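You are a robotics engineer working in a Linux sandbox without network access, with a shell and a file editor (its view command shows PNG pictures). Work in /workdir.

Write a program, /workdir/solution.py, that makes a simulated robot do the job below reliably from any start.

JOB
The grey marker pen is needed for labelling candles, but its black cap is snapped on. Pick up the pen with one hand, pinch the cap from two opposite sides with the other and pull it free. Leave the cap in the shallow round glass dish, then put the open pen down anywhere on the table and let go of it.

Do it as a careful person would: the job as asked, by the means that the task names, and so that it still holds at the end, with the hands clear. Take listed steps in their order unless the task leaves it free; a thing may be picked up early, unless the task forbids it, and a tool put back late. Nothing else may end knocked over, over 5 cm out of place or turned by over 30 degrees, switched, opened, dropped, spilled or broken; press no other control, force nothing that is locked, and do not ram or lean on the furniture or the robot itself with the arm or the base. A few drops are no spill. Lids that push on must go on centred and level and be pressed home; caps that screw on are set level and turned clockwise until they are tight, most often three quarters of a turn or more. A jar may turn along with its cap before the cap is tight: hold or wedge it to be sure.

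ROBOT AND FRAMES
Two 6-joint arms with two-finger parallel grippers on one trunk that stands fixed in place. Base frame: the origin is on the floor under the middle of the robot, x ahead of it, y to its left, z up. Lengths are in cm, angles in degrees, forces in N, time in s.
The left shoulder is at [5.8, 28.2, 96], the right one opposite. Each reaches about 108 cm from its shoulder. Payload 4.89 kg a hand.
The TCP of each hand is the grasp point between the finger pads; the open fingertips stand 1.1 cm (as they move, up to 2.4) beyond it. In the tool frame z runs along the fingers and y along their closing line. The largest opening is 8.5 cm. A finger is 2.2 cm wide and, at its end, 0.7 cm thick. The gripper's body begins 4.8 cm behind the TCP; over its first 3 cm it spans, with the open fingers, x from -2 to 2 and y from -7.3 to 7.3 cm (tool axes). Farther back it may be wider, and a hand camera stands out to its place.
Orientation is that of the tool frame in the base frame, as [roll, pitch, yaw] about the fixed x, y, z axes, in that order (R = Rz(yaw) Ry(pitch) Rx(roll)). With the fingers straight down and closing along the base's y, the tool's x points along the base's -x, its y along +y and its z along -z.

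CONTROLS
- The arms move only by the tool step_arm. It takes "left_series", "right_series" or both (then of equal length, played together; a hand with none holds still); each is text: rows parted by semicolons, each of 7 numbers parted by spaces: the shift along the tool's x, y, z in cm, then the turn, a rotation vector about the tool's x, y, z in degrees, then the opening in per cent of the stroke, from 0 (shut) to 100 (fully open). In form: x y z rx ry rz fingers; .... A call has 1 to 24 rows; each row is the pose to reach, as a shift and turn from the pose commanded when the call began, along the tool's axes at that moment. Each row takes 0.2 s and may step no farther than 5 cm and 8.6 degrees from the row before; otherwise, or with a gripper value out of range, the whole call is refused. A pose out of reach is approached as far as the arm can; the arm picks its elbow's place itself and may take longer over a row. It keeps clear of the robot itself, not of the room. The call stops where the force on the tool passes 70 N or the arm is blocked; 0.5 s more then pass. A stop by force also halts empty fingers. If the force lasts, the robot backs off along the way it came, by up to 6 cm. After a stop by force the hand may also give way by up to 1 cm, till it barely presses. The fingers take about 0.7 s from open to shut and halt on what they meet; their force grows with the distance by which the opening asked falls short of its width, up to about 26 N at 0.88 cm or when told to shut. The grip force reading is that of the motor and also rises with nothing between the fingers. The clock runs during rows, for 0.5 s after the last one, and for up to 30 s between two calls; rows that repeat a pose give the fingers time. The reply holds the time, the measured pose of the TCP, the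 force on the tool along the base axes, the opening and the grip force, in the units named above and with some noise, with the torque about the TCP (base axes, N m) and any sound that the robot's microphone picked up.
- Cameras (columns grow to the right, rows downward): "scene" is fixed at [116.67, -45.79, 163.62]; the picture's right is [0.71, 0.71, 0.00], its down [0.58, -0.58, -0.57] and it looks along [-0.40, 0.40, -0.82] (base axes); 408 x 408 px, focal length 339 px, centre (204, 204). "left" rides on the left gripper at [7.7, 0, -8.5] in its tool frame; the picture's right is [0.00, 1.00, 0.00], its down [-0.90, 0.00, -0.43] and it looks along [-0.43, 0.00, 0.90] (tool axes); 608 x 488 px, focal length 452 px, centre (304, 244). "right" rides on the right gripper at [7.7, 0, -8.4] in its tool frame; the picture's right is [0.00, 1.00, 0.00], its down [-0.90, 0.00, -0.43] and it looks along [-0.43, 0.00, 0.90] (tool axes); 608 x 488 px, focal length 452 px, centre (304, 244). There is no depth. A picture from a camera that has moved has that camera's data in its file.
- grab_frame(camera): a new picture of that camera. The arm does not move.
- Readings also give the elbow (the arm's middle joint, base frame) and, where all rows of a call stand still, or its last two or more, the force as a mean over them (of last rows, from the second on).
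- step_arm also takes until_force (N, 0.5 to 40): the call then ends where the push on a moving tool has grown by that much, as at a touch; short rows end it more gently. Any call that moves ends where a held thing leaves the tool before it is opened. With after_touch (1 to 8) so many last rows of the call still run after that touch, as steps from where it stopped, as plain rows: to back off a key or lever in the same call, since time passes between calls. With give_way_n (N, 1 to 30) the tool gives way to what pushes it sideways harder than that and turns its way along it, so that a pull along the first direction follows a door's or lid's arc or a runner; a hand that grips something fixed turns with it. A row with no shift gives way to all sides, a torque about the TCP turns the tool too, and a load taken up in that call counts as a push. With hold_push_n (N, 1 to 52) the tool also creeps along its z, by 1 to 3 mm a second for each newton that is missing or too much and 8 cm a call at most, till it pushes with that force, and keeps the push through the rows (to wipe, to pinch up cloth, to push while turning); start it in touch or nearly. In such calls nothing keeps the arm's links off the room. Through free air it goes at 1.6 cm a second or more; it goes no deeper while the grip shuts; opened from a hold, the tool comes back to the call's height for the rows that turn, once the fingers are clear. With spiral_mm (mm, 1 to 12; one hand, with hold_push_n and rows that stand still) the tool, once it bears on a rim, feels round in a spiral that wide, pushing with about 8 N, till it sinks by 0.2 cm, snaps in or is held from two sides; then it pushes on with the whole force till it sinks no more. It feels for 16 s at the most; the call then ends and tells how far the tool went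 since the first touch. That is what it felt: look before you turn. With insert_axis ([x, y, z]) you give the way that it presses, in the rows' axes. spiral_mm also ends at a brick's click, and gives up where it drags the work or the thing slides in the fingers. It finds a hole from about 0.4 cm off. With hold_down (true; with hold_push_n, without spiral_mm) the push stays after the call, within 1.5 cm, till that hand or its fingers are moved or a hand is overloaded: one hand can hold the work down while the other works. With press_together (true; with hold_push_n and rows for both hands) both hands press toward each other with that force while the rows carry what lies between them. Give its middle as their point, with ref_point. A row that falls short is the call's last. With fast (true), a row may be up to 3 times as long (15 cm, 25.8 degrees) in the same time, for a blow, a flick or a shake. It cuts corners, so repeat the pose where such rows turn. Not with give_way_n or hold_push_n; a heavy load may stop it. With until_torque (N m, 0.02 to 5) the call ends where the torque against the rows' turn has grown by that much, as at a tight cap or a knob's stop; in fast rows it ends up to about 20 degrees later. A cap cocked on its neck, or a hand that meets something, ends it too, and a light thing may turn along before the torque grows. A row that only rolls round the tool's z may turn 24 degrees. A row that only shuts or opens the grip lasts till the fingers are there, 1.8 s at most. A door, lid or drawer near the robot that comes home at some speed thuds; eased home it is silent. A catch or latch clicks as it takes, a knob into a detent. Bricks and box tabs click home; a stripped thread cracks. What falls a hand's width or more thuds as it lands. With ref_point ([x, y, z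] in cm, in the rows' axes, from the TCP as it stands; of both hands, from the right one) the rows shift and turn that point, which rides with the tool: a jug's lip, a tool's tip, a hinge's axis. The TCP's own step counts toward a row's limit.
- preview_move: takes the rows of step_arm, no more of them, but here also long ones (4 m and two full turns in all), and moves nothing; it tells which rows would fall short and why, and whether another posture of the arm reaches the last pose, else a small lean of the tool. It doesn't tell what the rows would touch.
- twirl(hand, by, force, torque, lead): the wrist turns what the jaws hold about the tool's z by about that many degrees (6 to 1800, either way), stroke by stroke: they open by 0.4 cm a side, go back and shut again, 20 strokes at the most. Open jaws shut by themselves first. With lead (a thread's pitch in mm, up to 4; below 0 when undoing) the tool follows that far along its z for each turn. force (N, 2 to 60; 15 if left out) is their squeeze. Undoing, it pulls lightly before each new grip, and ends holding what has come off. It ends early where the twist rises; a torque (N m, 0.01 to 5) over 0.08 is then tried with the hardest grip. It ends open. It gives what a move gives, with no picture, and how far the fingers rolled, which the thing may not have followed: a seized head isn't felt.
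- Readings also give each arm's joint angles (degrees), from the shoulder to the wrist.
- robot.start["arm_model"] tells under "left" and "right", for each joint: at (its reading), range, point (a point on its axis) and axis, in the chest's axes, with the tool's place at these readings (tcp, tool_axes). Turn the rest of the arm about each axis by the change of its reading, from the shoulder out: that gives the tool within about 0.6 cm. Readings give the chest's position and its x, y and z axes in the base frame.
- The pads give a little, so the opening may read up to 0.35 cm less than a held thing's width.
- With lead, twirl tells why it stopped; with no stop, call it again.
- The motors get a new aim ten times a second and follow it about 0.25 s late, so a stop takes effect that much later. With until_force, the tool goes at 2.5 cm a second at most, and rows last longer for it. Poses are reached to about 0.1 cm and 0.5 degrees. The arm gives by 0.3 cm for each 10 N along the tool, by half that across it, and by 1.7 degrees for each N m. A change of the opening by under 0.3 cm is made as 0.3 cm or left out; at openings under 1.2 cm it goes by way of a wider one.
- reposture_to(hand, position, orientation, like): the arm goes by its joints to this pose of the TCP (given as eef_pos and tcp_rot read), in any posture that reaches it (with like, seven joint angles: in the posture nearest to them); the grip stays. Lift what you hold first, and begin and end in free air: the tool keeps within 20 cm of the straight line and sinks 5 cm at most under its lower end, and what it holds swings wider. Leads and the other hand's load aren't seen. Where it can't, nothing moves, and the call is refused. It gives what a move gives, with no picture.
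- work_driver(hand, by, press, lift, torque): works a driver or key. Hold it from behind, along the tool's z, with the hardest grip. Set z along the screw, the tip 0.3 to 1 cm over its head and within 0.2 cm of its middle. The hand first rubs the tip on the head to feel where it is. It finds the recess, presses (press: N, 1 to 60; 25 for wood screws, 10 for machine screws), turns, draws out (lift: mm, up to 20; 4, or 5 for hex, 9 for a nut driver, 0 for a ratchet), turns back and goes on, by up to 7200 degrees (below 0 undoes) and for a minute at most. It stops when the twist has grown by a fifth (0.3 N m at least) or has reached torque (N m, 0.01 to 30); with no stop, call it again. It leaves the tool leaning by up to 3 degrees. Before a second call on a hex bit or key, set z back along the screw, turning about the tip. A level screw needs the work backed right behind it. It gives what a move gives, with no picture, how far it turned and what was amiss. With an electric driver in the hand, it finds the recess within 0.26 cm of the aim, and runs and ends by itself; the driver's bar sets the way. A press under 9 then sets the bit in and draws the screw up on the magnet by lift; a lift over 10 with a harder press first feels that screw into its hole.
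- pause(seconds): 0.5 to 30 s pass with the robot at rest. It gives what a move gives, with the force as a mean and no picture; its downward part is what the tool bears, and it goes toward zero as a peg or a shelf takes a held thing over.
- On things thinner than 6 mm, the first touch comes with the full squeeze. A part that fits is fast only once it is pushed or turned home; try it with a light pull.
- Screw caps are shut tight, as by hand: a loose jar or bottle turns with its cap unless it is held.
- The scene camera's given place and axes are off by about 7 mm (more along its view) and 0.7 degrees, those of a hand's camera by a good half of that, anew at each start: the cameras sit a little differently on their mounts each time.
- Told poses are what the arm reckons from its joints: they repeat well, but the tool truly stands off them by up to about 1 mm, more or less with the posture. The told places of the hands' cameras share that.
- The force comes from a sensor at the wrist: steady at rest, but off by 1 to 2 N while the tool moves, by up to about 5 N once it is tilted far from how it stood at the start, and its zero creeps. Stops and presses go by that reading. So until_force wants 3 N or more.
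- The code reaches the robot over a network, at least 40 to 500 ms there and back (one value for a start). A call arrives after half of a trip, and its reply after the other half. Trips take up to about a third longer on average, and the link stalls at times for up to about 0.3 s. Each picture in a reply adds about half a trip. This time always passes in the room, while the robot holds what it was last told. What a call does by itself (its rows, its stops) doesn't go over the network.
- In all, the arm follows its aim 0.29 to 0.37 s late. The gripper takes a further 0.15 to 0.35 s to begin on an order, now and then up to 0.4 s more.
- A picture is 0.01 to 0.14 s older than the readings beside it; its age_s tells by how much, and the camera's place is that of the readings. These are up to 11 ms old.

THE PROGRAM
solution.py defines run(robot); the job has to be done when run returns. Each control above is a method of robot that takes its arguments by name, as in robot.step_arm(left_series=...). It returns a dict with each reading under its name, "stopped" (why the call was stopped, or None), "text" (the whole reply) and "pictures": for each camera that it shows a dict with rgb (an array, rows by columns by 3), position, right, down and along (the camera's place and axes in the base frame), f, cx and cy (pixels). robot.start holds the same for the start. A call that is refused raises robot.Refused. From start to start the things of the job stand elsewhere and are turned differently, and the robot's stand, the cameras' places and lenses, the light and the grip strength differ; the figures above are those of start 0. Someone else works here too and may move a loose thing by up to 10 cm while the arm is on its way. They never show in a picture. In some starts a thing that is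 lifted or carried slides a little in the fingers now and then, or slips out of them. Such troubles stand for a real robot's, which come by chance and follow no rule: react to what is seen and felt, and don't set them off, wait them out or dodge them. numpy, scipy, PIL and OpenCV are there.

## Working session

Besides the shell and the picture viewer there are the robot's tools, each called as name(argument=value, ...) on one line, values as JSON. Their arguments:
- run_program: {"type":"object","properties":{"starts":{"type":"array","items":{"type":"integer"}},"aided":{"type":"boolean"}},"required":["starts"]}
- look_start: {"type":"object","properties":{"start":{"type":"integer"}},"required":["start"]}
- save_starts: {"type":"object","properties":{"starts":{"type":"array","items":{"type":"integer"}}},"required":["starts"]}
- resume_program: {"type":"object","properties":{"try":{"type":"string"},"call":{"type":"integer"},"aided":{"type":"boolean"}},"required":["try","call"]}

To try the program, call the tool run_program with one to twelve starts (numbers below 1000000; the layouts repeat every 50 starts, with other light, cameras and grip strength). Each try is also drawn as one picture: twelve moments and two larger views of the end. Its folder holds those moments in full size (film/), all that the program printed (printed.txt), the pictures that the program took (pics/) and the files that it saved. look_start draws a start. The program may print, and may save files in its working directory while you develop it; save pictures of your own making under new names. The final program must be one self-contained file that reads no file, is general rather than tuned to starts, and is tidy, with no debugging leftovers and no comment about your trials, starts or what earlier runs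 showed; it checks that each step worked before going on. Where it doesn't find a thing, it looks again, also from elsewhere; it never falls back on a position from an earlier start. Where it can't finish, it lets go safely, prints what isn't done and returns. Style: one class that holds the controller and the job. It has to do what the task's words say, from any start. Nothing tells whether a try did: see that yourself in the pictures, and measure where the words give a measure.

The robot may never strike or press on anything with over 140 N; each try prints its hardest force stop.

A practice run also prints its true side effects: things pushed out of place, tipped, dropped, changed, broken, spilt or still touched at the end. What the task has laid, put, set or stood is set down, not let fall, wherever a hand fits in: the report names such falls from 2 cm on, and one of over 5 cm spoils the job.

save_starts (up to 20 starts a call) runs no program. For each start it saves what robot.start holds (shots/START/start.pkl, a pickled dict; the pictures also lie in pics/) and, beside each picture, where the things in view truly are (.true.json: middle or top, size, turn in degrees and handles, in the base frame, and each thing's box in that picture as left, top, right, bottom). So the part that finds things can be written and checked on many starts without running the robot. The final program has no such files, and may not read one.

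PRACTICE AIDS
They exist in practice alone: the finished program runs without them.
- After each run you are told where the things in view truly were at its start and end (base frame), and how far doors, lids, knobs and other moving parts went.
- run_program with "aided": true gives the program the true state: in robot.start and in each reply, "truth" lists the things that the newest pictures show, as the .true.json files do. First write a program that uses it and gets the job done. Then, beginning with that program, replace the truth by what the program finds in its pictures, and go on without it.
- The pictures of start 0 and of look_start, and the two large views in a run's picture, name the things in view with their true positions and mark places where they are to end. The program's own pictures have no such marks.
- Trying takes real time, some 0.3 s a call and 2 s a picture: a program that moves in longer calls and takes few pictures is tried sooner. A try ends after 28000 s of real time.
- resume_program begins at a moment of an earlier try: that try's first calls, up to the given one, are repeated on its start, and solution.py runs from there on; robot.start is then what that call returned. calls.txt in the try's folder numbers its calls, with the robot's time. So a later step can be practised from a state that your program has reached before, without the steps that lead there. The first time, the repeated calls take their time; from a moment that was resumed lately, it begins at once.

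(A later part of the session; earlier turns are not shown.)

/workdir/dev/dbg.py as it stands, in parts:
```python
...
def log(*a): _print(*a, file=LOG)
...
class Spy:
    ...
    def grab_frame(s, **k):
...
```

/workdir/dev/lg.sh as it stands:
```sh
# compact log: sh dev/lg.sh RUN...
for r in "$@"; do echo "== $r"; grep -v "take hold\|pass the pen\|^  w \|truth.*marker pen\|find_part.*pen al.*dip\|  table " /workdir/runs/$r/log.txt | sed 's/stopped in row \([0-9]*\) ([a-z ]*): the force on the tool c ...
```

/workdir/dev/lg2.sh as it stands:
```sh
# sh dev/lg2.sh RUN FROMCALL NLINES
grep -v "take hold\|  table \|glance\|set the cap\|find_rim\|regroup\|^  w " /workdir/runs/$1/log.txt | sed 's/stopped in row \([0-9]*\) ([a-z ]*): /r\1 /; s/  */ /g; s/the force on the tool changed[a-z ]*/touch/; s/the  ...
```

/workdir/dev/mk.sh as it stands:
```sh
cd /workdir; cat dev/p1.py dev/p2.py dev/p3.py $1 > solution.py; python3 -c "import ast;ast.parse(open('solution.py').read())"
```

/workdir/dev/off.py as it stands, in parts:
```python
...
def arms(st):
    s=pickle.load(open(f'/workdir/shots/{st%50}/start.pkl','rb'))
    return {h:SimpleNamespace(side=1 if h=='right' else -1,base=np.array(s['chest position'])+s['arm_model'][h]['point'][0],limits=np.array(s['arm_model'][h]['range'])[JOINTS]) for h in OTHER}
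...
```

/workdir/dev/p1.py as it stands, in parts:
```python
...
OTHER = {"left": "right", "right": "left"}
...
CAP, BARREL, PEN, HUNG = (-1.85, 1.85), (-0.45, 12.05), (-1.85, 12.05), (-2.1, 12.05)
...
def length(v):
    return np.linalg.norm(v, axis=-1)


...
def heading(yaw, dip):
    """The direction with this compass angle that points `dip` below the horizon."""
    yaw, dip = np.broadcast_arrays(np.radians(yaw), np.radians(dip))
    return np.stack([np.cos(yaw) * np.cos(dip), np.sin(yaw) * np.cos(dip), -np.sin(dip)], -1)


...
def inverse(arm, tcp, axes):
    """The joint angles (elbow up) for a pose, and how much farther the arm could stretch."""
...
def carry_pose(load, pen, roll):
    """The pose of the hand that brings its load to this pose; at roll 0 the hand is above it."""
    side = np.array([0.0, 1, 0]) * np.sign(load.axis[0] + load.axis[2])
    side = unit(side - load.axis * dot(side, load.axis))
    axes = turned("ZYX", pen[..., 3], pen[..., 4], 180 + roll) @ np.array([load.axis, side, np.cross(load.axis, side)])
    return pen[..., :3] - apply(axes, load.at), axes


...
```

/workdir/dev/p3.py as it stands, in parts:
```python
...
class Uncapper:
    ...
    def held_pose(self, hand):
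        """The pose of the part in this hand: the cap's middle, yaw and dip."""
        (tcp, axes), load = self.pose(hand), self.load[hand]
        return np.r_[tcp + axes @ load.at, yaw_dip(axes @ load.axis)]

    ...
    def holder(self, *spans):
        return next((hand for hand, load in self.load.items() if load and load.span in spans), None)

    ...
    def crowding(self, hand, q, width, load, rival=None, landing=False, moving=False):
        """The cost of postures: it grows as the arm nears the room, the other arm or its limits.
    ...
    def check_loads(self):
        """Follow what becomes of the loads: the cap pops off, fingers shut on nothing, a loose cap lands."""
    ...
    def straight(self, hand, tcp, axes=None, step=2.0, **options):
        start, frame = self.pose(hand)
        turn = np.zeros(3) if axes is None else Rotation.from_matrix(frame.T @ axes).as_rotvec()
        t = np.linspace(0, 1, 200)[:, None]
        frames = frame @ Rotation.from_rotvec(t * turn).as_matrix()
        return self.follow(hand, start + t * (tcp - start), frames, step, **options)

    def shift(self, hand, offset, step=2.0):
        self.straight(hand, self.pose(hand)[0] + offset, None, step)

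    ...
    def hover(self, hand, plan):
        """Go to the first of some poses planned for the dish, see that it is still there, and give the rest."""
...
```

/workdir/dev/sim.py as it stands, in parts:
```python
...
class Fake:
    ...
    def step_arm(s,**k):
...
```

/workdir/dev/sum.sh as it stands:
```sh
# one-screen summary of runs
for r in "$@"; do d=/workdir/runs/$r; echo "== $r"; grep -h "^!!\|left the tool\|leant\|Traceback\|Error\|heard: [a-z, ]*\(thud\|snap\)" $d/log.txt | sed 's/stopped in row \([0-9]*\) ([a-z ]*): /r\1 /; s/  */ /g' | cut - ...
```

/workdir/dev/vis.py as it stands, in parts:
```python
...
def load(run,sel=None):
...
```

View /workdir/runs/044_start6/film.png

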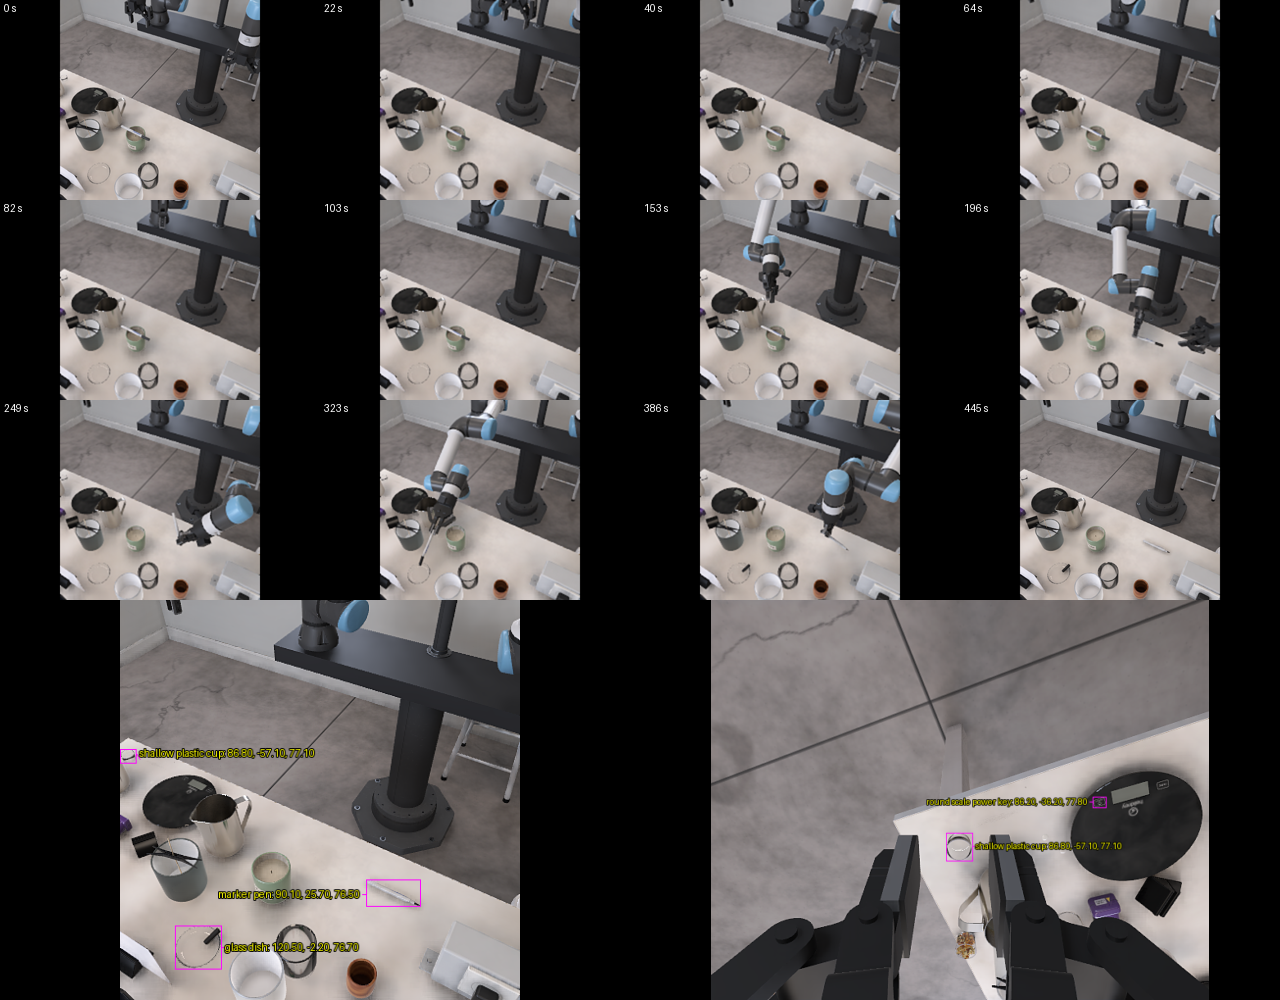

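```bash
cd /workdir; ls shots | tr '\n' ' '; cat dev/sim.py | head -60; W=170 N=70 sh dev/lg.sh 044_start6
```

```text
0 1 10 100 101 11 12 13 14 15 16 17 18 19 2 20 21 22 23 24 25 26 27 28 29 3 30 31 32 33 34 35 36 37 38 39 4 40 41 42 43 44 45 46 47 48 49 5 50 51 52 53 6 7 8 9 exec(open('/workdir/dev/off.py').read()); exec(open('/workdir/dev/p3.py').read())
class Fake:
    """kinematic stand-in: plays rows exactly"""
    class Refused(Exception): pass
    def __init__(s,st):
        s.start=pickle.load(open(f'/workdir/shots/{st%50}/start.pkl','rb')); s.r=dict(s.start); s.A=arms(st); s.log=[]
    def step_arm(s,**k):
        h='left' if 'left_series' in k else 'right'; rows=np.array([[float(x) for x in r.split()] for r in k[h+'_series'].split(';')])
        assert len(rows)<=24,len(rows)
        p=np.array(s.r[h+'_eef_pos']); R=Rotation.from_euler('xyz',s.r[h+'_tcp_rot'],degrees=True).as_matrix()
        P=p+rows[:,:3]@R.T; Rs=R@Rotation.from_rotvec(rows[:,3:6],degrees=True).as_matrix()
        assert length(np.diff(np.r_[[p],P],axis=0)).max()<5
        Q=np.r_[[R],Rs]; assert np.degrees(Rotation.from_matrix(Q[1:]@Q[:-1].transpose(0,2,1)).magnitude()).max()<8.6
        q,sl=inverse(s.A[h],P,Rs); s.log+=[(h,x) for x in q]
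        s.r=dict(s.r); s.r[h+'_eef_pos']=P[-1]; s.r[h+'_tcp_rot']=Rotation.from_matrix(Rs[-1]).as_euler('xyz',degrees=True)
        s.r[h+'_joint angles']=np.insert(q[-1],2,0); s.r[h+'_gripper_width']=max(1.0,rows[-1,6]*.085); s.r['text']=''; s.r['stopped']='touch' if k.get('until_force') in (3,4) else None
        return s.r
def offline(run):
    st=int(run.split('start')[1]); m,P=pickle.load(open(f'/workdir/dev/c_{run}.pkl','rb')); T=truth(st)
    u=Uncapper(Fake(st)); u.points=P; u.table=76.; u.dish=T['glass dish']+[0,0,.55]; u.lying[PEN]=np.r_[T['marker pen']+[0,5.8,0],-90,0]; u.draw_map(u.lying[PEN]); u.T=T
    u.swing('left',REST); u.swing('right',REST)
    return u
def verbose():
    global fit_pen,find_rim,find_part,project,best_shift,best_swing; best_swing=lambda v,p,*a:p; best_shift=lambda *a:np.zeros(3); Uncapper.dish_stays=lambda s,v:True
    ch=Uncapper.cheapest
    def cheapest(cost,starts,spread,what,rounds=22,count=240):
        most=BLOCKED; t=time.time(); c=max([climb(lambda t: -cost(*t.T), s, spread, rounds, count) for s in starts], key=lambda p: p[1])[0][:, None]; v=cost(*c)[0]
        if len(c)<12 or v>12: print('  ',what,c[:,0] if len(c)<12 else '','cost %.2f'%v,'%.1fs'%(time.time()-t),flush=True)
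        if v>=most: raise RuntimeError(what)
        return c
    Uncapper.cheapest=staticmethod(cheapest)
    Uncapper.look=lambda s,h:None; Uncapper.shows_parting=lambda s,h:True
    Uncapper.novelty=lambda s,p,sp:np.zeros(len(p)); fit_pen=lambda v,p,*a:(p,1); project=lambda v,p:p
    find_rim=lambda v,lo,hi,z,d:(np.r_[(np.array(lo)+hi)/2,z],1)
    Uncapper.sight_seat=lambda s,h:s.pose(h)[0]+s.held_pose(OTHER[h])[:3]-s.held_pose(h)[:3]; Uncapper.thread=lambda s,h,a:(s.straight(h,s.sight_seat(h)),True)[1]
    find_part=lambda v,lo,hi,z,sp,b:(np.r_[(np.array(lo)+hi)/2,z,0,0],1)
def frommap(run,n=1):
    st=int(run.split('start')[1]); T=truth(st); u=Uncapper(Fake(st)); p=pickle.load(open(f'/workdir/runs/{run}/map{n}.pkl','rb'))[0]; u.points=p.astype(float)
    u.table=76.; u.dish=T['glass dish']+[0,0,.55]; u.lying[PEN]=np.r_[T['marker pen']+[0,5.8,0],-90,0]; u.T=T; u.draw_map(u.lying[PEN])
    u.swing('left',REST); u.swing('right',REST); return u
== 044_start6
[0 t=0] survey the pen
 truth 5 glass dish [120.5 -2.2 76.7] 165.0 0
 truth 28 marker cap [101.9 8. 85. ] 0.0 90
 find_rim [120.58 -2.3 77.28] 0.53 
 plan set the cap in the dish [109.86 8.64 16.12 22.4 -61.44] cost 326.1
 plan set the cap in the dish [104.56 -4.09 37.9 20.69 -44.22] cost 388.6
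 plan tip the cap into the dish [118.7 -0.79 -30.97 25.6 3.37 32.42 40.3 1.4 ] cost 143.9
 plan tip the cap into the dish [119.13 -2.1 8.41 10.68 5.25 33.61 41.02 1.42] cost 36.9
[98 t=111] pick right the pen 10.6
 fit_pen [102.11 8.04 85.05 -90.19 -0.14] 0.89 | pen al -0.04 ac 0.11 yaw -0 dip -0 | cap al -0.04 ac 0.21
 glance [-0.06 -0.1 0. ]
[106 t=165] pinch right
[110 t=173] join right -0.45
 truth 114 marker cap [90.4 26.7 79.3] 22.0 99
 fit_pen [ 90.56 26.45 79.38 -77.58 -8.59] 0.76 | pen al 0.26 ac 0.10 yaw -10 dip 0 | cap al 0.29 ac 0.11
 fit_pen [ 90.55 26.44 79.39 -77.5 -8.5 ] 0.76 | pen al 0.26 ac 0.10 yaw -10 dip 1 | cap al 0.29 ac 0.10
[117 t=215] pinch left
[125 t=238] join left 10.4
 truth 130 marker cap [97. 20.6 85.8] 35.0 108
 fit_pen [ 97.14 20.64 85.84 -138.05 -18.14] 0.72 | pen al -0.12 ac 0.10 yaw -83 dip -0 | cap al -0.08 ac 0.18
 fit_pen [ 97.14 20.64 85.85 -138.14 -18.03] 0.72 | pen al -0.12 ac 0.10 yaw -83 dip -0 | cap al -0.08 ac 0.20
[133 t=271] pinch right
 >> 137 left None ['heard: pop'] [100.04, 24.4, 85.62] F [0.3, 0.6, 0.9] w 1.09 1.06
[137 t=280] hang_cap left
[137 t=280] thread left
 truth 138 marker cap [100.1 23.5 84.4] 37.0 108
 sight [96.95 21.59 86.97] moved [-0.09 -0. -0. ]
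 truth 140 marker cap [99.2 22.6 84.8] 37.0 108
 sight [97.01 21.58 86.97] moved [-0.03 0.03 0.02]
 sight [97.03 21.6 86.97] moved [-0.03 0. 0. ]
 >> 146 left touch[] [96.91, 21.52, 87.01] F [1.0, 0.7, 1.0] w 1.09 1.06
[152 t=309] tip_cap right
 plan tip the cap into the dish [119.25 -2.11 8.19 10.57 5.16 33.41 41.09 1.48] cost 34.7
 truth 154 marker cap [117.4 -2.3 86.6] 11.0 121
 stays 1 True 0.24
 truth 160 marker cap [117.7 -1.1 77.5] 56.0 112
 find_part [118.59 -1.07 76.84 149.38 -0.02] 0.66 | cap al -0.75 ac 0.81 yaw -177 dip 22
 stays 2 True 0.50
[162 t=331] join right 6.6
 fit_pen [ 94.45 23.73 85.53 -131.87 -17.55] 0.83 | pen al -0.18 ac 0.19 yaw -79 dip -1
 fit_pen [ 94.45 23.72 85.52 -131.9 -17.6 ] 0.83 | pen al -0.18 ac 0.19 yaw -79 dip -1
[169 t=356] pinch left
[177 t=377] lay left
 plan lay the open pen down [ 90.25 27.8 -90. -0. -0. ] cost 1.2
[178 t=386] set_down left
 >> 180 left touch[] [90.19, 21.19, 78.73] F [0.0, 0.4, 1.7] w 0.96 2.61
 fit_pen [ 90.2 31.45 76.51 -89.98 -0.32] 0.84 | pen al 0.05 ac 0.11 yaw 0 dip -0
 fit_pen [ 90.17 31.45 76.52 -89.96 -0.31] 0.82 | pen al 0.05 ac 0.09 yaw 0 dip -0
!! end calls 201 t 445 cpu 197
```

```bash
cd /workdir; cat > dev/x.py <<'E'
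RESUME[:]=['044_start6',152]
def act(u):
    h='right'; load=u.load[h]
    def pose(x,y,z,yaw,slope,roll=10.5):
        pen=np.r_[np.array([x,y,u.table+z])+heading(yaw,slope)*load.span[0],yaw+180,-slope]
        return carry_pose(load,pen,roll)
    poses=u.hover(h,u.plan_tipping); u.straight(h,*poses[0],0.8)
    def show(tag):
        r=u.robot.r.grab_frame(camera='right'); t=[t for t in r['truth'] if t['name']=='marker cap']; p=u.held_pose(h); ax=heading(*p[3:])
        if t:
            e=np.array(t[0]['centre'])-p[:3]; log(tag,t[0]['centre'],t[0]['tilt'],'along %.2f'%(e@ax),'slope %.1f'%-p[4])
    show('start')
    for slope in (27,29,31,33,35,37,39,41,43):
        x=121.0
        while True:
            tcp,axes=pose(x,-2.1,2.7,8.2,slope); q,sl=inverse(u.arms[h],tcp,axes)
            if sl>0.3: break
            x-=0.05
        c=u.crowding(h,q,1.0,load,landing=True); log('slope',slope,'x %.2f'%x,'crowd %.1f'%c)
        if c<60: u.straight(h,tcp,axes,0.8); show('at')
    back=heading(*u.held_pose(h)[3:]); u.shift(h,4*back); show('back')
ACT[0]=act
E
sh dev/mk.sh "dev/dbg.py dev/x.py"
```

```text
(no output)
```

resume_program(try="044_start6", call=152, aided=true)

```text
start 6: the program ran to its end; ended at 340 s after 25 calls; force stops 0; side effects: marker is still touched; picture: runs/045_start6/film.png
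truly, at the start (base frame, cm): marker pen middle [102.0, 2.2, 85.0], turned 0.0 degrees; glass dish middle [120.5, -2.2, 76.7], turned 165.0 degrees; round scale tare key middle [86.4, -27.7, 77.8], slid to -0.0 (shut 0.0, open 0.1); round scale power key middle [86.2, -36.2, 77.8], slid to -0.0 (shut 0.0, open 0.1)
truly, at the end (base frame, cm): marker pen middle [108.3, -3.4, 86.9], turned 10.0 degrees; glass dish middle [120.5, -2.2, 76.7], turned 165.0 degrees; wick holder middle [110.6, -14.7, 86.5], turned -78.0 degrees; candle middle [102.0, 3.0, 80.3], turned -90.0 degrees; tall steel jug middle [95.7, -13.6, 82.1], turned -29.0 degrees; wick middle [110.5, -14.5, 84.5], turned -90.0 degrees; grey candle jar middle [110.5, -14.5, 81.1], turned -90.0 degrees; marker cap middle [118.0, -2.1, 77.4], turned 78.0 degrees; small clear jar middle [113.2, 16.2, 80.3], turned -90.0 degrees; laminated recipe card middle [128.6, -11.5, 83.8], turned -90.0 degrees; white candle jar middle [121.4, 13.5, 81.1], turned -90.0 degrees; card stand middle [107.0, -29.8, 77.7], turned -34.0 degrees; card stand middle [128.5, -11.7, 77.7], turned -90.0 degrees; round scale middle [92.7, -32.1, 76.9], turned -92.0 degrees; wooden pot middle [111.1, 28.4, 79.0], turned -90.0 degrees; infrared thermometer middle [112.4, -41.7, 77.9], turned -90.0 degrees
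truly, parts that move: round scale tare key slides from 0 (shut) to 1 (open) mm: -0 at the start, -0 to -0 on the way, -0 at the end; round scale power key slides from 0 (shut) to 1 (open) mm: -0 at the start, -0 to -0 on the way, -0 at the end
end calls 166 t 339 cpu 9
```

```bash
cd /workdir; cat runs/045*/log.txt | cut -c1-160
```

```text
  plan tip the cap into the dish [119.25  -2.11   8.18  10.71   5.2   33.48  41.04   1.47] cost 34.6
      truth 154 marker pen [111.6  -3.2  89.1] 12.0 109
      truth 154 glass dish [120.5  -2.2  76.7] 165.0 0
      truth 154 marker cap [117.4  -2.3  86.6] 11.0 121
   stays 1 True 0.22
start [117.5, -2.4, 81.9] 126 along -0.31 slope 23.7
slope 27 x 119.80 crowd 23.3
at [118.5, -2.3, 78.2] 150 along -1.19 slope 27.1
slope 29 x 119.75 crowd 10.7
at [118.4, -2.3, 78.2] 149 along -1.16 slope 28.8
slope 31 x 119.60 crowd 6.5
at [118.5, -2.3, 78.2] 149 along -1.34 slope 31.0
slope 33 x 119.35 crowd 4.6
at [118.3, -2.3, 78.1] 144 along -1.55 slope 33.3
slope 35 x 119.05 crowd 3.5
at [118.3, -2.3, 78.1] 144 along -1.76 slope 34.8
slope 37 x 118.65 crowd 2.7
at [118.0, -2.1, 77.4] 108 along -2.46 slope 37.4
slope 39 x 118.20 crowd 2.2
at [118.0, -2.1, 77.4] 108 along -2.73 slope 38.9
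slope 41 x 117.70 crowd 2.1
at [118.0, -2.1, 77.4] 108 along -3.15 slope 41.0
slope 43 x 117.10 crowd 2.2
at [118.0, -2.1, 77.4] 108 along -3.67 slope 42.9
back [118.0, -2.1, 77.4] 108 along -7.68 slope 42.9
      truth 166 marker pen [108.3  -3.4  86.9] 10.0 133
      truth 166 marker cap [118.   -2.1  77.4] 78.0 108
!! end calls 166 t 339 cpu 9
```

```bash
cd /workdir; cat > dev/x.py <<'E'
RESUME[:]=['044_start6',152]
def act(u):
    h='right'; load=u.load[h]
    def pose(x,y,z,yaw,slope,roll=10.5):
        while True:
            pen=np.r_[np.array([x,y,u.table+z])+heading(yaw,slope)*load.span[0],yaw+180,-slope]
            tcp,axes=carry_pose(load,pen,roll); q,sl=inverse(u.arms[h],tcp,axes)
            if sl>0.3: break
            x-=0.05
        log('x %.2f y %.1f z %.1f slope %.0f'%(x,y,z,slope),'crowd %.1f'%u.crowding(h,q,1.0,load,landing=True))
        return tcp,axes
    poses=u.hover(h,u.plan_tipping)
    def show(tag):
        r=u.robot.r.grab_frame(camera='right'); t=[t for t in r['truth'] if t['name']=='marker cap']; p=u.held_pose(h); ax=heading(*p[3:])
        if t: e=np.array(t[0]['centre'])-p[:3]; log('    ',tag,t[0]['centre'],t[0]['yaw'],t[0]['tilt'],'along %.2f'%(e@ax))
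    for y,z,slope in ((-3.4,5.2,22),(-3.4,2.7,29),(-3.4,2.7,33),(-2.6,2.7,33),(-1.8,2.7,33),(-1,2.7,33),(-0.2,2.7,33),(0.6,2.7,33),(0.6,2.7,41)):
        u.straight(h,*pose(121,y,z,8.2,slope),0.8); show('at')
    back=heading(*u.held_pose(h)[3:]); u.shift(h,4*back); show('back')
ACT[0]=act
E
sh dev/mk.sh "dev/dbg.py dev/x.py"
```

```text
(no output)
```

resume_program(try="044_start6", call=152, aided=true)

```text
start 6: the program ran to its end; ended at 340 s after 23 calls; force stops 0; side effects: marker is still touched; picture: runs/046_start6/film.png
truly, at the start (base frame, cm): marker pen middle [102.0, 2.2, 85.0], turned 0.0 degrees; glass dish middle [120.5, -2.2, 76.7], turned 165.0 degrees; round scale tare key middle [86.4, -27.7, 77.8], slid to -0.0 (shut 0.0, open 0.1); round scale power key middle [86.2, -36.2, 77.8], slid to -0.0 (shut 0.0, open 0.1)
truly, at the end (base frame, cm): marker pen middle [107.4, -0.8, 86.5], turned -7.0 degrees; glass dish middle [120.5, -2.2, 76.7], turned 165.0 degrees; candle middle [102.0, 3.0, 80.3], turned -90.0 degrees; wick holder middle [110.6, -14.7, 86.5], turned -78.0 degrees; tall steel jug middle [95.9, -14.1, 82.1], turned -30.0 degrees; wick middle [110.5, -14.5, 84.5], turned -90.0 degrees; grey candle jar middle [110.5, -14.5, 81.1], turned -90.0 degrees; marker cap middle [120.0, -3.0, 78.2], turned 36.0 degrees; small clear jar middle [113.2, 16.2, 80.3], turned -90.0 degrees; white candle jar middle [121.4, 13.5, 81.1], turned -90.0 degrees; laminated recipe card middle [128.6, -11.5, 83.8], turned -90.0 degrees; card stand middle [128.5, -11.7, 77.7], turned -90.0 degrees; card stand middle [107.0, -29.8, 77.7], turned -34.0 degrees; wooden pot middle [111.1, 28.4, 79.0], turned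 -90.0 degrees; round scale middle [92.7, -32.1, 76.9], turned -92.0 degrees; black box lid middle [135.6, 17.6, 79.6], turned -88.0 degrees
truly, parts that move: round scale tare key slides from 0 (shut) to 1 (open) mm: -0 at the start, -0 to -0 on the way, -0 at the end; round scale power key slides from 0 (shut) to 1 (open) mm: -0 at the start, -0 to -0 on the way, -0 at the end
end calls 165 t 340 cpu 10
```

```bash
cd /workdir; tail -n +6 runs/046*/log.txt | cut -c1-160
```

```text
x 120.65 y -3.4 z 5.2 slope 22 crowd 373.7
     at [119.9, -3.2, 78.7] 23.0 171 along -2.43
x 120.30 y -3.4 z 2.7 slope 29 crowd 269.5
     at [120.0, -3.0, 78.2] 36.0 180 along -2.06
x 119.90 y -3.4 z 2.7 slope 33 crowd 157.3
     at [120.0, -3.0, 78.2] 36.0 180 along -2.54
x 119.55 y -2.6 z 2.7 slope 33 crowd 7.3
     at [120.0, -3.0, 78.2] 36.0 180 along -2.66
x 119.25 y -1.8 z 2.7 slope 33 crowd 4.1
     at [120.0, -3.0, 78.2] 36.0 180 along -2.85
x 118.85 y -1.0 z 2.7 slope 33 crowd 3.7
     at [120.0, -3.0, 78.2] 36.0 180 along -3.03
x 118.50 y -0.2 z 2.7 slope 33 crowd 3.9
     at [120.0, -3.0, 78.2] 36.0 180 along -3.28
x 118.15 y 0.6 z 2.7 slope 33 crowd 5.0
     at [120.0, -3.0, 78.2] 36.0 180 along -3.54
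x 116.50 y 0.6 z 2.7 slope 41 crowd 156.0
     at [120.0, -3.0, 78.2] 36.0 180 along -4.55
     back [120.0, -3.0, 78.2] 36.0 180 along -8.67
      truth 165 marker pen [107.4  -0.8  86.6] -7.0 131
      truth 165 marker cap [120.   -3.   78.2] 36.0 180
!! end calls 165 t 340 cpu 10
```

```bash
cd /workdir; cat > dev/x.py <<'E'
def which(robot):
    for n in list(range(54))+[100,101]:
        s=pickle.load(open('/workdir/shots/%d/start.pkl'%n,'rb'))
        if length(np.subtract(s['left_eef_pos'],robot.start['left_eef_pos']))<.06 and length(np.subtract(s['right_eef_pos'],robot.start['right_eef_pos']))<.06: return n
def once(name,fn,after=False):
    f=getattr(Uncapper,name); done=[]
    def g(s,*a,**k):
        if not after and not done: done.append(1); log('!! TEST',name); fn(s,*a)
        r=f(s,*a,**k)
        if after and not done: done.append(1); log('!! TEST after',name); fn(s,*a)
        return r
    setattr(Uncapper,name,g)
def drop(s,hand):
    for o in (30,0): s.reading=s.robot.step_arm(**{hand+'_series':'0 0 0 0 0 0 %d'%o})
    s.check_loads()
def dshift(v):
    def f(s,*a): s.dish=s.dish+v
    return f
def pshift(v):
    def f(s,*a): s.lying[PEN]=s.lying[PEN]+v
    return f
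def far(s,*a): s.near=False
TESTS={33:lambda:once('uncap',dshift([-3.5,1,0]),True),34:lambda:once('survey',pshift([-3,7,0,25,0]),True),35:lambda:once('uncap',far,True),
 3:lambda:once('tip_cap',lambda s,h:drop(s,s.holder(HUNG))),4:lambda:once('hang_cap',lambda s,h:drop(s,OTHER[h])),9:lambda:once('hang_cap',lambda s,h:drop(s,h))}
_run2=run
def run(robot):
    n=which(robot); log('start',n); TESTS.get(n,lambda:0)(); _run2(robot)
E
sh dev/mk.sh "dev/dbg.py dev/x.py"
```

```text
(no output)
```

run_program(starts=[3,4,9,33,34,35], aided=true)

```text
start 3: the program ran to its end; ended at 2752 s after 1148 calls; force stops 0; side effects: none; picture: runs/047_start3/film.png
truly, at the start (base frame, cm): marker pen middle [97.0, 2.2, 85.0], turned 0.0 degrees; glass dish middle [116.9, -21.1, 76.7], turned -165.0 degrees; round scale tare key middle [81.4, -27.7, 77.8], slid to -0.0 (shut 0.0, open 0.1); round scale power key middle [81.2, -36.2, 77.8], slid to -0.0 (shut 0.0, open 0.1); tall steel jug middle [90.7, -13.6, 82.1], turned -29.0 degrees; round scale middle [87.7, -32.1, 76.9], turned -92.0 degrees; bar spoon middle [92.1, -48.9, 88.8], turned -116.0 degrees; marker cap middle [96.9, 8.0, 85.0], turned 0.0 degrees
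truly, at the end (base frame, cm): marker pen middle [82.3, 6.2, 76.5], turned 180.0 degrees; glass dish middle [116.9, -21.1, 76.7], turned -165.0 degrees; bar spoon middle [92.1, -48.9, 88.8], turned -116.0 degrees; shallow plastic cup middle [81.8, -57.1, 77.1], turned -90.0 degrees; round scale power key middle [81.2, -36.2, 77.8], slid to -0.0 (shut 0.0, open 0.1); small steel jug middle [91.1, -54.2, 81.1], turned 67.0 degrees
truly, parts that move: round scale tare key slides from 0 (shut) to 1 (open) mm: -0 at the start, -0 to -0 on the way, -0 at the end; round scale power key slides from 0 (shut) to 1 (open) mm: -0 at the start, -0 to -0 on the way, -0 at the end; thermometer trigger slides from 0 (shut) to 5 (open) mm: -0 at the start, -0 to -0 on the way, -0 at the end
Setback: the pen has slipped from the right hand.
Setback: the right hand has missed its grip.
Setback: the cap has slipped from the left hand.
Setback: the left hand has missed its grip.
Setback: the cap is out of reach.
Setback: the left hand has missed its grip.
Setback: the left hand has missed its grip.
Setback: the cap has slipped from the left hand.
Setback: the open pen is not to be seen.
Setback: the open pen is not to be seen.
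Setback: the open pen is not to be seen.
Setback: the right hand has missed its grip.
Setback: the pen does not sit in the right hand as it did.
Setback: the cap has slipped from the left hand.
Setback: the cap has slipped from the left hand.
Setback: the cap is not where it was.
Setback: the cap is not where it was.
Setback: the cap is out of reach.
Setback: the cap is not where it was.
Setback: the cap is out of reach.
Setback: the cap is not where it was.
Not done: the cap is not in the dish; the open pen is not put down.
end calls 1148 t 2751 cpu 684

start 4: the program ran to its end; ended at 1600 s after 541 calls; force stops 0; side effects: none; picture: runs/047_start4/film.png
truly, at the start (base frame, cm): marker pen middle [102.0, 7.2, 85.0], turned 0.0 degrees; glass dish middle [122.3, -15.7, 76.7], turned -99.0 degrees
truly, at the end (base frame, cm): marker pen middle [93.5, 25.1, 76.5], turned -37.0 degrees; glass dish middle [122.3, -15.7, 76.7], turned -99.0 degrees; bar spoon middle [97.1, -43.9, 88.8], turned -116.0 degrees; shallow plastic cup middle [86.8, -52.1, 77.1], turned -90.0 degrees
truly, parts that move: round scale power key slides from 0 (shut) to 1 (open) mm: -0 at the start, -0 to -0 on the way, -0 at the end; round scale tare key slides from 0 (shut) to 1 (open) mm: -0 at the start, -0 to -0 on the way, -0 at the end; thermometer trigger slides from 0 (shut) to 5 (open) mm: -0 at the start, -0 to -0 on the way, -0 at the end
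Setback: the open pen has slipped from the right hand.
Setback: the cap has slipped from the left hand.
Setback: the pen does not sit in the right hand as it did.
Setback: the pen does not sit in the right hand as it did.
Setback: the pen does not sit in the right hand as it did.
Setback: the pen does not sit in the right hand as it did.
Setback: the pen does not sit in the right hand as it did.
Setback: the cap has slipped from the left hand.
Setback: the cap has slipped from the left hand.
Setback: the cap has slipped from the left hand.
Setback: the cap has slipped from the left hand.
end calls 541 t 1599 cpu 572

start 9: the program ran to its end; ended at 1659 s after 767 calls; force stops 0; side effects: none; picture: runs/047_start9/film.png
truly, at the start (base frame, cm): marker pen middle [102.0, 2.2, 85.0], turned 0.0 degrees; glass dish middle [119.0, -0.2, 76.7], turned -135.0 degrees; round scale tare key middle [86.4, -27.7, 77.8], slid to -0.0 (shut 0.0, open 0.1); round scale power key middle [86.2, -36.2, 77.8], slid to -0.0 (shut 0.0, open 0.1); round scale middle [92.7, -32.1, 76.9], turned -92.0 degrees
truly, at the end (base frame, cm): marker pen middle [100.4, 22.2, 76.5], turned -132.0 degrees; glass dish middle [119.0, -0.2, 76.7], turned -135.0 degrees; bar spoon middle [97.1, -48.9, 88.8], turned -116.0 degrees; shallow plastic cup middle [86.8, -57.1, 77.1], turned -90.0 degrees; round scale power key middle [86.2, -36.2, 77.8], slid to -0.0 (shut 0.0, open 0.1)
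truly, parts that move: round scale tare key slides from 0 (shut) to 1 (open) mm: -0 at the start, -0 to -0 on the way, -0 at the end; round scale power key slides from 0 (shut) to 1 (open) mm: -0 at the start, -0 to -0 on the way, -0 at the end; thermometer trigger slides from 0 (shut) to 5 (open) mm: -0 at the start, -0 to -0 on the way, -0 at the end
Setback: the cap has slipped from the right hand.
Setback: the cap is not where it was.
Setback: the open pen has slipped from the left hand.
Setback: there is no room or reach to move the right arm.
Setback: the open pen is not to be seen.
Setback: the open pen is not to be seen.
Setback: the open pen is out of reach.
Setback: the open pen is not to be seen.
Setback: the open pen is out of reach.
Setback: the open pen is out of reach.
Setback: the open pen is out of reach.
Setback: the open pen is out of reach.
Setback: the open pen is out of reach.
Setback: the open pen is out of reach.
Setback: the open pen is out of reach.
Setback: the open pen is out of reach.
Setback: the open pen is out of reach.
Not done: the cap is not in the dish; the open pen is not put down.
end calls 767 t 1659 cpu 419

start 33: the program ran to its end; ended at 360 s after 163 calls; force stops 0; side effects: none; picture: runs/047_start33/film.png
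truly, at the start (base frame, cm): marker pen middle [92.0, 7.2, 85.0], turned 0.0 degrees; glass dish middle [105.0, -19.9, 76.7], turned -90.0 degrees; round scale tare key middle [76.4, -22.7, 77.8], slid to -0.0 (shut 0.0, open 0.1); round scale power key middle [76.2, -31.2, 77.8], slid to -0.0 (shut 0.0, open 0.1); round scale middle [82.7, -27.1, 76.9], turned -92.0 degrees; tall steel jug middle [85.7, -8.6, 82.1], turned -29.0 degrees; bar spoon middle [87.1, -43.9, 88.8], turned -116.0 degrees; marker cap middle [91.9, 13.0, 85.0], turned 0.0 degrees
truly, at the end (base frame, cm): marker pen middle [83.6, 25.0, 76.5], turned 147.0 degrees; glass dish middle [104.7, -19.4, 76.7], turned -90.0 degrees; bar spoon middle [87.1, -43.9, 88.8], turned -116.0 degrees; shallow plastic cup middle [76.8, -52.1, 77.1], turned -90.0 degrees; small steel jug middle [86.1, -49.2, 81.1], turned 67.0 degrees; round scale power key middle [76.2, -31.2, 77.8], slid to -0.0 (shut 0.0, open 0.1); hot plate plug middle [94.7, 53.0, 83.8], turned 90.0 degrees; wick holder middle [99.6, -48.8, 86.5], turned -128.0 degrees
truly, parts that move: round scale tare key slides from 0 (shut) to 1 (open) mm: -0 at the start, -0 to -0 on the way, -0 at the end; round scale power key slides from 0 (shut) to 1 (open) mm: -0 at the start, -0 to -0 on the way, -0 at the end; thermometer trigger slides from 0 (shut) to 5 (open) mm: -0 at the start, -0 to -0 on the way, -0 at the end
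end calls 163 t 360 cpu 156

start 34: the program ran to its end; ended at 352 s after 162 calls; force stops 0; side effects: none; picture: runs/047_start34/film.png
truly, at the start (base frame, cm): marker pen middle [102.0, 2.2, 85.0], turned 0.0 degrees; glass dish middle [115.0, -24.8, 76.7], turned -90.0 degrees; round scale tare key middle [86.4, -27.7, 77.8], slid to -0.0 (shut 0.0, open 0.1); round scale power key middle [86.2, -36.2, 77.8], slid to -0.0 (shut 0.0, open 0.1)
truly, at the end (base frame, cm): marker pen middle [90.8, 21.6, 76.5], turned 180.0 degrees; glass dish middle [114.5, -24.3, 76.7], turned -91.0 degrees; bar spoon middle [97.1, -48.8, 88.8], turned -116.0 degrees; shallow plastic cup middle [86.9, -57.1, 77.1], turned -90.0 degrees; round scale power key middle [86.2, -36.2, 77.8], slid to -0.0 (shut 0.0, open 0.1)
truly, parts that move: round scale tare key slides from 0 (shut) to 1 (open) mm: -0 at the start, -0 to -0 on the way, -0 at the end; round scale power key slides from 0 (shut) to 1 (open) mm: -0 at the start, -0 to -0 on the way, -0 at the end; thermometer trigger slides from 0 (shut) to 5 (open) mm: -0 at the start, -0 to -0 on the way, -0 at the end
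end calls 162 t 352 cpu 153

start 35: the program ran to its end; ended at 1501 s after 823 calls; force stops 0; side effects: none; picture: runs/047_start35/film.png
truly, at the start (base frame, cm): marker pen middle [97.0, -2.8, 85.0], turned 0.0 degrees; glass dish middle [110.0, -29.9, 76.7], turned -90.0 degrees; round scale tare key middle [81.4, -32.7, 77.8], slid to -0.0 (shut 0.0, open 0.1); round scale power key middle [81.2, -41.2, 77.8], slid to -0.0 (shut 0.0, open 0.1); tall steel jug middle [90.7, -18.6, 82.1], turned -29.0 degrees; round scale middle [87.7, -37.1, 76.9], turned -92.0 degrees; marker cap middle [96.9, 3.0, 85.0], turned 0.0 degrees; hot plate plug middle [99.7, 43.0, 83.8], turned 90.0 degrees
truly, at the end (base frame, cm): marker pen middle [95.5, 20.6, 76.5], turned -67.0 degrees; glass dish middle [110.0, -29.9, 76.7], turned -90.0 degrees; bar spoon middle [92.1, -53.9, 88.8], turned -116.0 degrees; round scale power key middle [81.2, -41.2, 77.8], slid to -0.0 (shut 0.0, open 0.1); shallow plastic cup middle [81.8, -62.1, 77.1], turned -90.0 degrees; round scale tare key middle [81.4, -32.7, 77.8], slid to -0.0 (shut 0.0, open 0.1); small steel jug middle [91.1, -59.2, 81.1], turned 67.0 degrees
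truly, parts that move: round scale tare key slides from 0 (shut) to 1 (open) mm: -0 at the start, -0 to -0 on the way, -0 at the end; round scale power key slides from 0 (shut) to 1 (open) mm: -0 at the start, -0 to -0 on the way, -0 at the end; thermometer trigger slides from 0 (shut) to 5 (open) mm: -0 at the start, -0 to -0 on the way, -0 at the end
Setback: there is no room or reach to pass the pen.
Setback: there is no room or reach to pass the pen.
Setback: there is no room or reach to pass the pen.
Setback: the open pen has been moved.
Setback: the open pen is not where it was.
Setback: the dish is not to be seen.
Setback: the open pen is not to be seen.
Setback: the open pen is not to be seen.
Setback: the dish is not to be seen.
Setback: the open pen is not to be seen.
Setback: the open pen is not to be seen.
Setback: the dish is not to be seen.
Setback: the cap has slipped from the right hand.
Setback: there is no room or reach to take hold.
Setback: the left hand has missed its grip.
Setback: the left hand has missed its grip.
Setback: there is no room or reach to take hold.
Setback: the cap is out of reach.
Setback: the cap is out of reach.
Setback: the cap is out of reach.
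Not done: the cap is not in the dish; the open pen is not put down.
end calls 823 t 1501 cpu 444
```

```bash
cd /workdir; sh dev/sum.sh $(cd runs; ls -d 047*)
```

```text
== 047_start3
!! TEST tip_cap
 >> 153 right None ['heard: thud'] [84.4, 16.96, 89.58] F [1.6, -2.8, 1.7] w 2.59 2.59
!! Setback: the pen has slipped from the right hand.
!! Setback: the right hand has missed its grip.
 >> 234 left r17 the held thing left the tool; the comma ['heard: thud'] [87.7, 31.47, 90.45] F [0.2, 1.3, 1.1] w 0.0 0.97
!! Setback: the cap has slipped from the left hand.
!! Setback: the left hand has missed its grip.
!! Setback: the cap is out of reach.
!! Setback: the left hand has missed its grip.
!! Setback: the left hand has missed its grip.
 >> 328 right r6 the held thing left the tool; the comman [] [73.89, 17.45, 89.34] F [2.4, -1.2, 0.2] w 0.0 3.24
!! Setback: the cap has slipped from the left hand.
!! Setback: the open pen is not to be seen.
!! Setback: the open pen is not to be seen.
 truth 666 marker cap [118.6 41.1 76.5] -115.0 90
== 047_start33
!! TEST after uncap
!! end calls 163 t 360 cpu 156
 truth 145 marker cap [105. -21.2 76.9] 116.0 90
== 047_start34
!! TEST after survey
!! end calls 162 t 352 cpu 153
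 truth 144 marker cap [113.2 -23.2 77. ] 124.0 90
== 047_start35
!! TEST after uncap
!! Setback: there is no room or reach to pass the pen.
!! Setback: there is no room or reach to pass the pen.
!! Setback: there is no room or reach to pass the pen.
!! Setback: the open pen has been moved.
!! Setback: the open pen is not where it was.
!! Setback: the dish is not to be seen.
!! Setback: the open pen is not to be seen.
!! Setback: the open pen is not to be seen.
!! Setback: the dish is not to be seen.
!! Setback: the open pen is not to be seen.
!! Setback: the open pen is not to be seen.
!! Setback: the dish is not to be seen.
 >> 654 left r4 the held thing left the tool; the comma [] [85.79, 26.61, 119.28] F [-1.5, -0.2, 0.8] w 8.51 0.0
 truth 692 marker cap [102.5 11.8 76.5] 174.0 90
== 047_start4
!! TEST hang_cap
 >> 139 right None ['heard: thud'] [88.74, 18.24, 89.45] F [-2.2, -5.2, 3.7] w 1.12 2.56
!! Setback: the open pen has slipped from the right hand.
 >> 166 left r8 the held thing left the tool; the comman [] [96.71, 28.3, 82.42] F [0.5, -0.2, 1.6] w 0.0 1.0
!! Setback: the cap has slipped from the left hand.
!! slid 1.2 [ 0.21 0.33 0.03 -2.64 -4.65]
!! Setback: the pen does not sit in the right hand as it did.
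!! slid 13.6 [ -1.36 -12.61 -0.75 184.46 -0.95]
!! Setback: the pen does not sit in the right hand as it did.
!! slid 1.0 [-0.47 0.77 0.42 0.32 -0.34]
!! Setback: the pen does not sit in the right hand as it did.
 >> 203 left r6 the held thing left the tool; the comman [] [90.38, 33.36, 79.97] F [0.3, 0.3, 1.5] w 0.0 0.96
!! slid 0.9 [-0.27 0.68 0.46 1.24 2.32]
!! Setback: the pen does not sit in the right hand as it did.
 truth 506 marker cap [120.8 -16.4 76.9] 114.0 90
== 047_start9
!! TEST hang_cap
 >> 139 right None ['heard: thud'] [96.78, -4.84, 88.62] F [-1.8, -0.4, 0.7] w 1.03 2.51
!! Setback: the cap has slipped from the right hand.
!! Setback: the cap is not where it was.
 >> 212 left r6 the held thing left the tool; the comman ['heard: thud'] [89.5, 29.32, 83.32] F [0.0, 1.9, 1.9] w 0.0 8.51
!! Setback: the open pen has slipped from the left hand.
!! Setback: there is no room or reach to move the right arm.
!! Setback: the open pen is not to be seen.
!! Setback: the open pen is not to be seen.
!! Setback: the open pen is out of reach.
!! Setback: the open pen is not to be seen.
!! Setback: the open pen is out of reach.
!! Setback: the open pen is out of reach.
!! Setback: the open pen is out of reach.
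 truth 754 marker cap [94. 24.5 81.7] -22.0 88
```

```bash
cd /workdir; CAP=1 W=140 sh dev/lg2.sh 047_start3 150 110
```

```text
[156 t=390] pick left the cap -0.45
 truth 159 marker pen [81.5 21.8 76.5] 153.0 90
 truth 159 marker cap [89.8 24.6 76.6] 97.0 90
 fit_pen [ 89.64 24.74 76.71 -173.6 0. ] 0.83 | cap al 0.15 ac 0.19 yaw 179 dip 0
 find_part [89.6 24.73 76.71 6.89 -0.03] 0.99 | cap al -0.18 ac 0.19 yaw -0 dip -0
 fit_pen [89.54 24.7 76.76 6.09 0.16] 0.82 | cap al -0.25 ac 0.20 yaw -1 dip 0
[176 t=450] pinch left
 >> 178 left r10 touch[] [89.98, 24.71, 78.5] F [0.6, -0.4, 0.9] w 2.45 0.0
 plan make way [ -3.59 62.66 32.59 100.96 80.25 5.74] cost 2.9
[183 t=472] pick right the open pen 6.6
 truth 187 marker cap [96.1 29.7 87.3] 98.0 89
 fit_pen [ 92.63 25.75 76.66 -133.9 -0.53] 0.13 | pen al -4.76 ac 5.29 yaw 163 dip -1
 find_part [ 84.05 27.24 76.43 -118.57 -2.71] 0.75 | pen al -0.19 ac 0.42 yaw 178 dip -3
 fit_pen [ 84.03 27.19 76.42 -122.47 -2.82] 0.66 | pen al -0.11 ac 0.79 yaw 175 dip -3
[202 t=530] pinch right
!! Setback: the right hand has missed its grip.
 plan make way [-3.98 63.09 31.56 97.24 76.74 3.32] cost 2.5
[208 t=548] pick right the open pen 6.6
 truth 211 marker pen [83.7 14.5 76.5] 153.0 90
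 truth 211 marker cap [95. 28.8 87.1] 98.0 92
 fit_pen [ 87.58 25.84 76.79 -111.06 0.85] 0.32 | pen al -6.18 ac 0.46 yaw -174 dip 1
 find_part [ 86.2 19.89 76.45 -117.45 -2.57] 0.82 | pen al -0.13 ac 0.34 yaw 180 dip -3
 fit_pen [ 86.19 19.83 76.46 -122.24 -2.42] 0.71 | pen al -0.03 ac 0.76 yaw 175 dip -2
[226 t=600] pinch right
 >> 228 right r10 touch[] [82.43, 14.02, 78.58] F [1.3, 0.0, 2.1] w 1.33 2.41
[231 t=612] hang_cap left
 plan pass the pen [ 86.68 25.7 79.88 -75.03 -6.92 59.95 -17.14] cost 7.7
 plan make way [-4.24 64.04 30.73 97.68 76.9 3.66] cost 2.5
 >> 234 left r17 LEFT['heard: thud'] [87.7, 31.47, 90.45] F [0.2, 1.3, 1.1] w 0.0 0.97
!! Setback: the cap has slipped from the left hand.
 plan make way [ 28.96 74.23 46.61 175.54 100.13 -90.99] cost 1.2
[235 t=649] pick left the cap -0.25
 truth 238 marker pen [90.6 15.5 80.4] 176.0 102
 truth 238 marker cap [87.8 40.5 76.6] -173.0 90
 fit_pen [ 89.32 30.28 76.71 -108.2 -0. ] -0.18 | cap al 9.23 ac 4.64 yaw 155 dip -0
 find_part [87.61 40.45 76.71 96.63 0.01] 1.01 | cap al -0.03 ac 0.22 yaw -0 dip 0
 fit_pen [87.65 40.44 76.71 97.18 -0. ] 0.84 | cap al -0.04 ac 0.19 yaw 0 dip -0
[255 t=717] pinch left
 >> 257 left r9 touch[] [86.27, 43.56, 79.01] F [-0.5, 0.9, 2.2] w 2.38 0.97
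!! Setback: the left hand has missed its grip.
 fit_pen [ 87.62 40.49 76.71 -84.33 0.05] 0.73 | cap al -0.00 ac 0.21 yaw 179 dip 0
!! Setback: the cap is out of reach.
 plan make way [ 29.2 74.26 46.42 175.31 100.33 -90.83] cost 1.0
[266 t=748] pick left the cap -0.45
 fit_pen [87.66 40.44 76.71 97.82 0.02] 0.84 | cap al -0.04 ac 0.18 yaw 1 dip 0
[276 t=790] pinch left
 >> 278 left r10 touch[] [86.7, 40.46, 79.06] F [-2.0, -2.1, -0.3] w 2.41 0.97
!! Setback: the left hand has missed its grip.
 plan make way [ 29.21 74.22 46.48 175.29 100.35 -90.84] cost 1.0
[282 t=803] pick left the cap -0.25
 truth 285 marker cap [87.1 40.3 76.5] 9.0 90
 fit_pen [ 87.12 40.33 76.64 -82.59 0.38] 0.69 | cap al -0.02 ac 0.14 yaw -2 dip 0
[291 t=838] pinch left
 >> 293 left r10 touch[] [86.38, 39.07, 79.12] F [-0.7, -2.4, 0.9] w 2.41 0.97
!! Setback: the left hand has missed its grip.
[297 t=851] unload
[298 t=861] lay right
 plan lay the open pen down [ 82.25 16.59 -90. 0. 0.47] cost 1.9
[299 t=869] set_down right
 >> 301 right r6 touch[] [82.18, 9.56, 79.0] F [0.9, -0.6, 1.8] w 2.41 0.97
[307 t=888] pick left the cap -0.45
 truth 310 marker pen [82.3 10.7 76.5] 0.0 90
 fit_pen [87.14 40.22 76.71 95.75 0.12] 0.82 | cap al -0.06 ac 0.27 yaw -179 dip 0
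[316 t=914] pinch left
 >> 318 left r10 touch[] [86.33, 40.15, 79.08] F [-0.9, -2.7, 2.0] w 2.41 2.63
 >> 321 left r3 touch[] [86.26, 40.42, 79.23] F [-1.3, -1.9, -0.2] w 0.76 2.63
 plan make way [-11.66 45.41 86.06 151.97 104.83 90.13] cost 2.3
[323 t=934] pick right the open pen 6.6
 truth 327 marker cap [83.8 50.8 78.7] 12.0 88
 >> 328 right r6 LEFT[] [73.89, 17.45, 89.34] F [2.4, -1.2, 0.2] w 0.0 3.24
!! Setback: the cap has slipped from the left hand.
[330 t=959] pick left the cap -0.25
 truth 333 marker cap [86.4 50.1 76.5] -140.0 90
 fit_pen [ 86.14 50.04 76.68 -49.74 0.25] 0.74 | cap al -0.12 ac 0.30 yaw -180 dip 0
 find_part [ 86.13 50.05 76.69 -49.88 0.04] 0.90 | cap al -0.14 ac 0.30 yaw -180 dip 0
 fit_pen [ 86.17 50.02 76.71 -50.23 2.31] 0.73 | cap al -0.10 ac 0.31 yaw 180 dip 2
[348 t=1000] pinch left
 >> 350 left r10 touch[] [84.86, 51.62, 78.51] F [-1.9, 1.2, 1.5] w 2.41 3.24
[353 t=1012] survey the open pen
 plan make way [ -8.17 54.26 77.14 149.8 48.37 104.64] cost 1.3
 truth 357 marker cap [89.7 21.5 78.9] -153.0 87
 find_part [111.59 43.9 76.71 -77.62 0.04] 0.57 | pen al -20.35 ac 35.73 yaw 12 dip 0
!! Setback: the open pen is not to be seen.
[402 t=1101] survey the open pen
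 plan make way [ -8.1 54.2 77.2 150. 48.6 104.8] cost 0.8
 find_part [113.75 43.18 76.71 -90.84 0. ] 0.58 | pen al -27.14 ac 30.97 yaw -1 dip 0
!! Setback: the open pen is not to be seen.
[450 t=1185] survey the open pen
 plan make way [ -8.1 54.19 77.28 150.01 48.61 104.8 ] cost 0.8
 find_part [113. 43.58 76.71 -85.05 -0.04] 0.59 | pen al -24.31 ac 33.42 yaw 5 dip -0
!! Setback: the open pen is not to be seen.
[498 t=1268] unload
[498 t=1268] lay left
 plan lay the cap down [ 88.05 22.56 -64.35 -0. 0.24] cost 0.6
 >> 499 left r4 LEFT[] [87.05, 24.57, 84.53] F [-0.3, 2.5, 0.1] w 0.0 8.53
[500 t=1289] pick left the cap -0.25
 truth 503 marker cap [84.2 20.8 76.6] -35.0 90
 fit_pen [84.09 20.81 76.71 55.52 -0.04] 0.78 | cap al -0.05 ac 0.15 yaw -179 dip -0
 find_part [84.09 20.82 76.71 55.59 -0.03] 0.97 | cap al -0.05 ac 0.15 yaw -179 dip -0
 fit_pen [84.12 20.78 76.71 55.34 0.07] 0.72 | cap al -0.06 ac 0.12 yaw -180 dip 0
[520 t=1345] pinch left
 >> 522 left r10 touch[] [85.09, 22.31, 78.7] F [1.0, 2.6, 1.9] w 2.41 8.53
[525 t=1356] survey the open pen
 plan make way [-3.48 70.04 28.36 85.32 63.94 43.26] cost 1.1
 truth 529 marker cap [90.3 21.8 78.8] -18.0 80
 find_part [ 82.02 16.66 76.61 -94.37 -1. ] 0.82 | pen al -0.12 ac 0.76 yaw -4 dip -1
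 plan make way [-4.52 69.94 28.27 86.88 63.75 43.41] cost 1.1
[575 t=1459] pick right the open pen 6.6
 truth 579 marker cap [91.4 23.3 79.2] -15.0 78
 fit_pen [ 82.1 16.65 76.47 -96.38 -2.39] 0.81 | pen al -0.09 ac 0.89 yaw -6 dip -2
```

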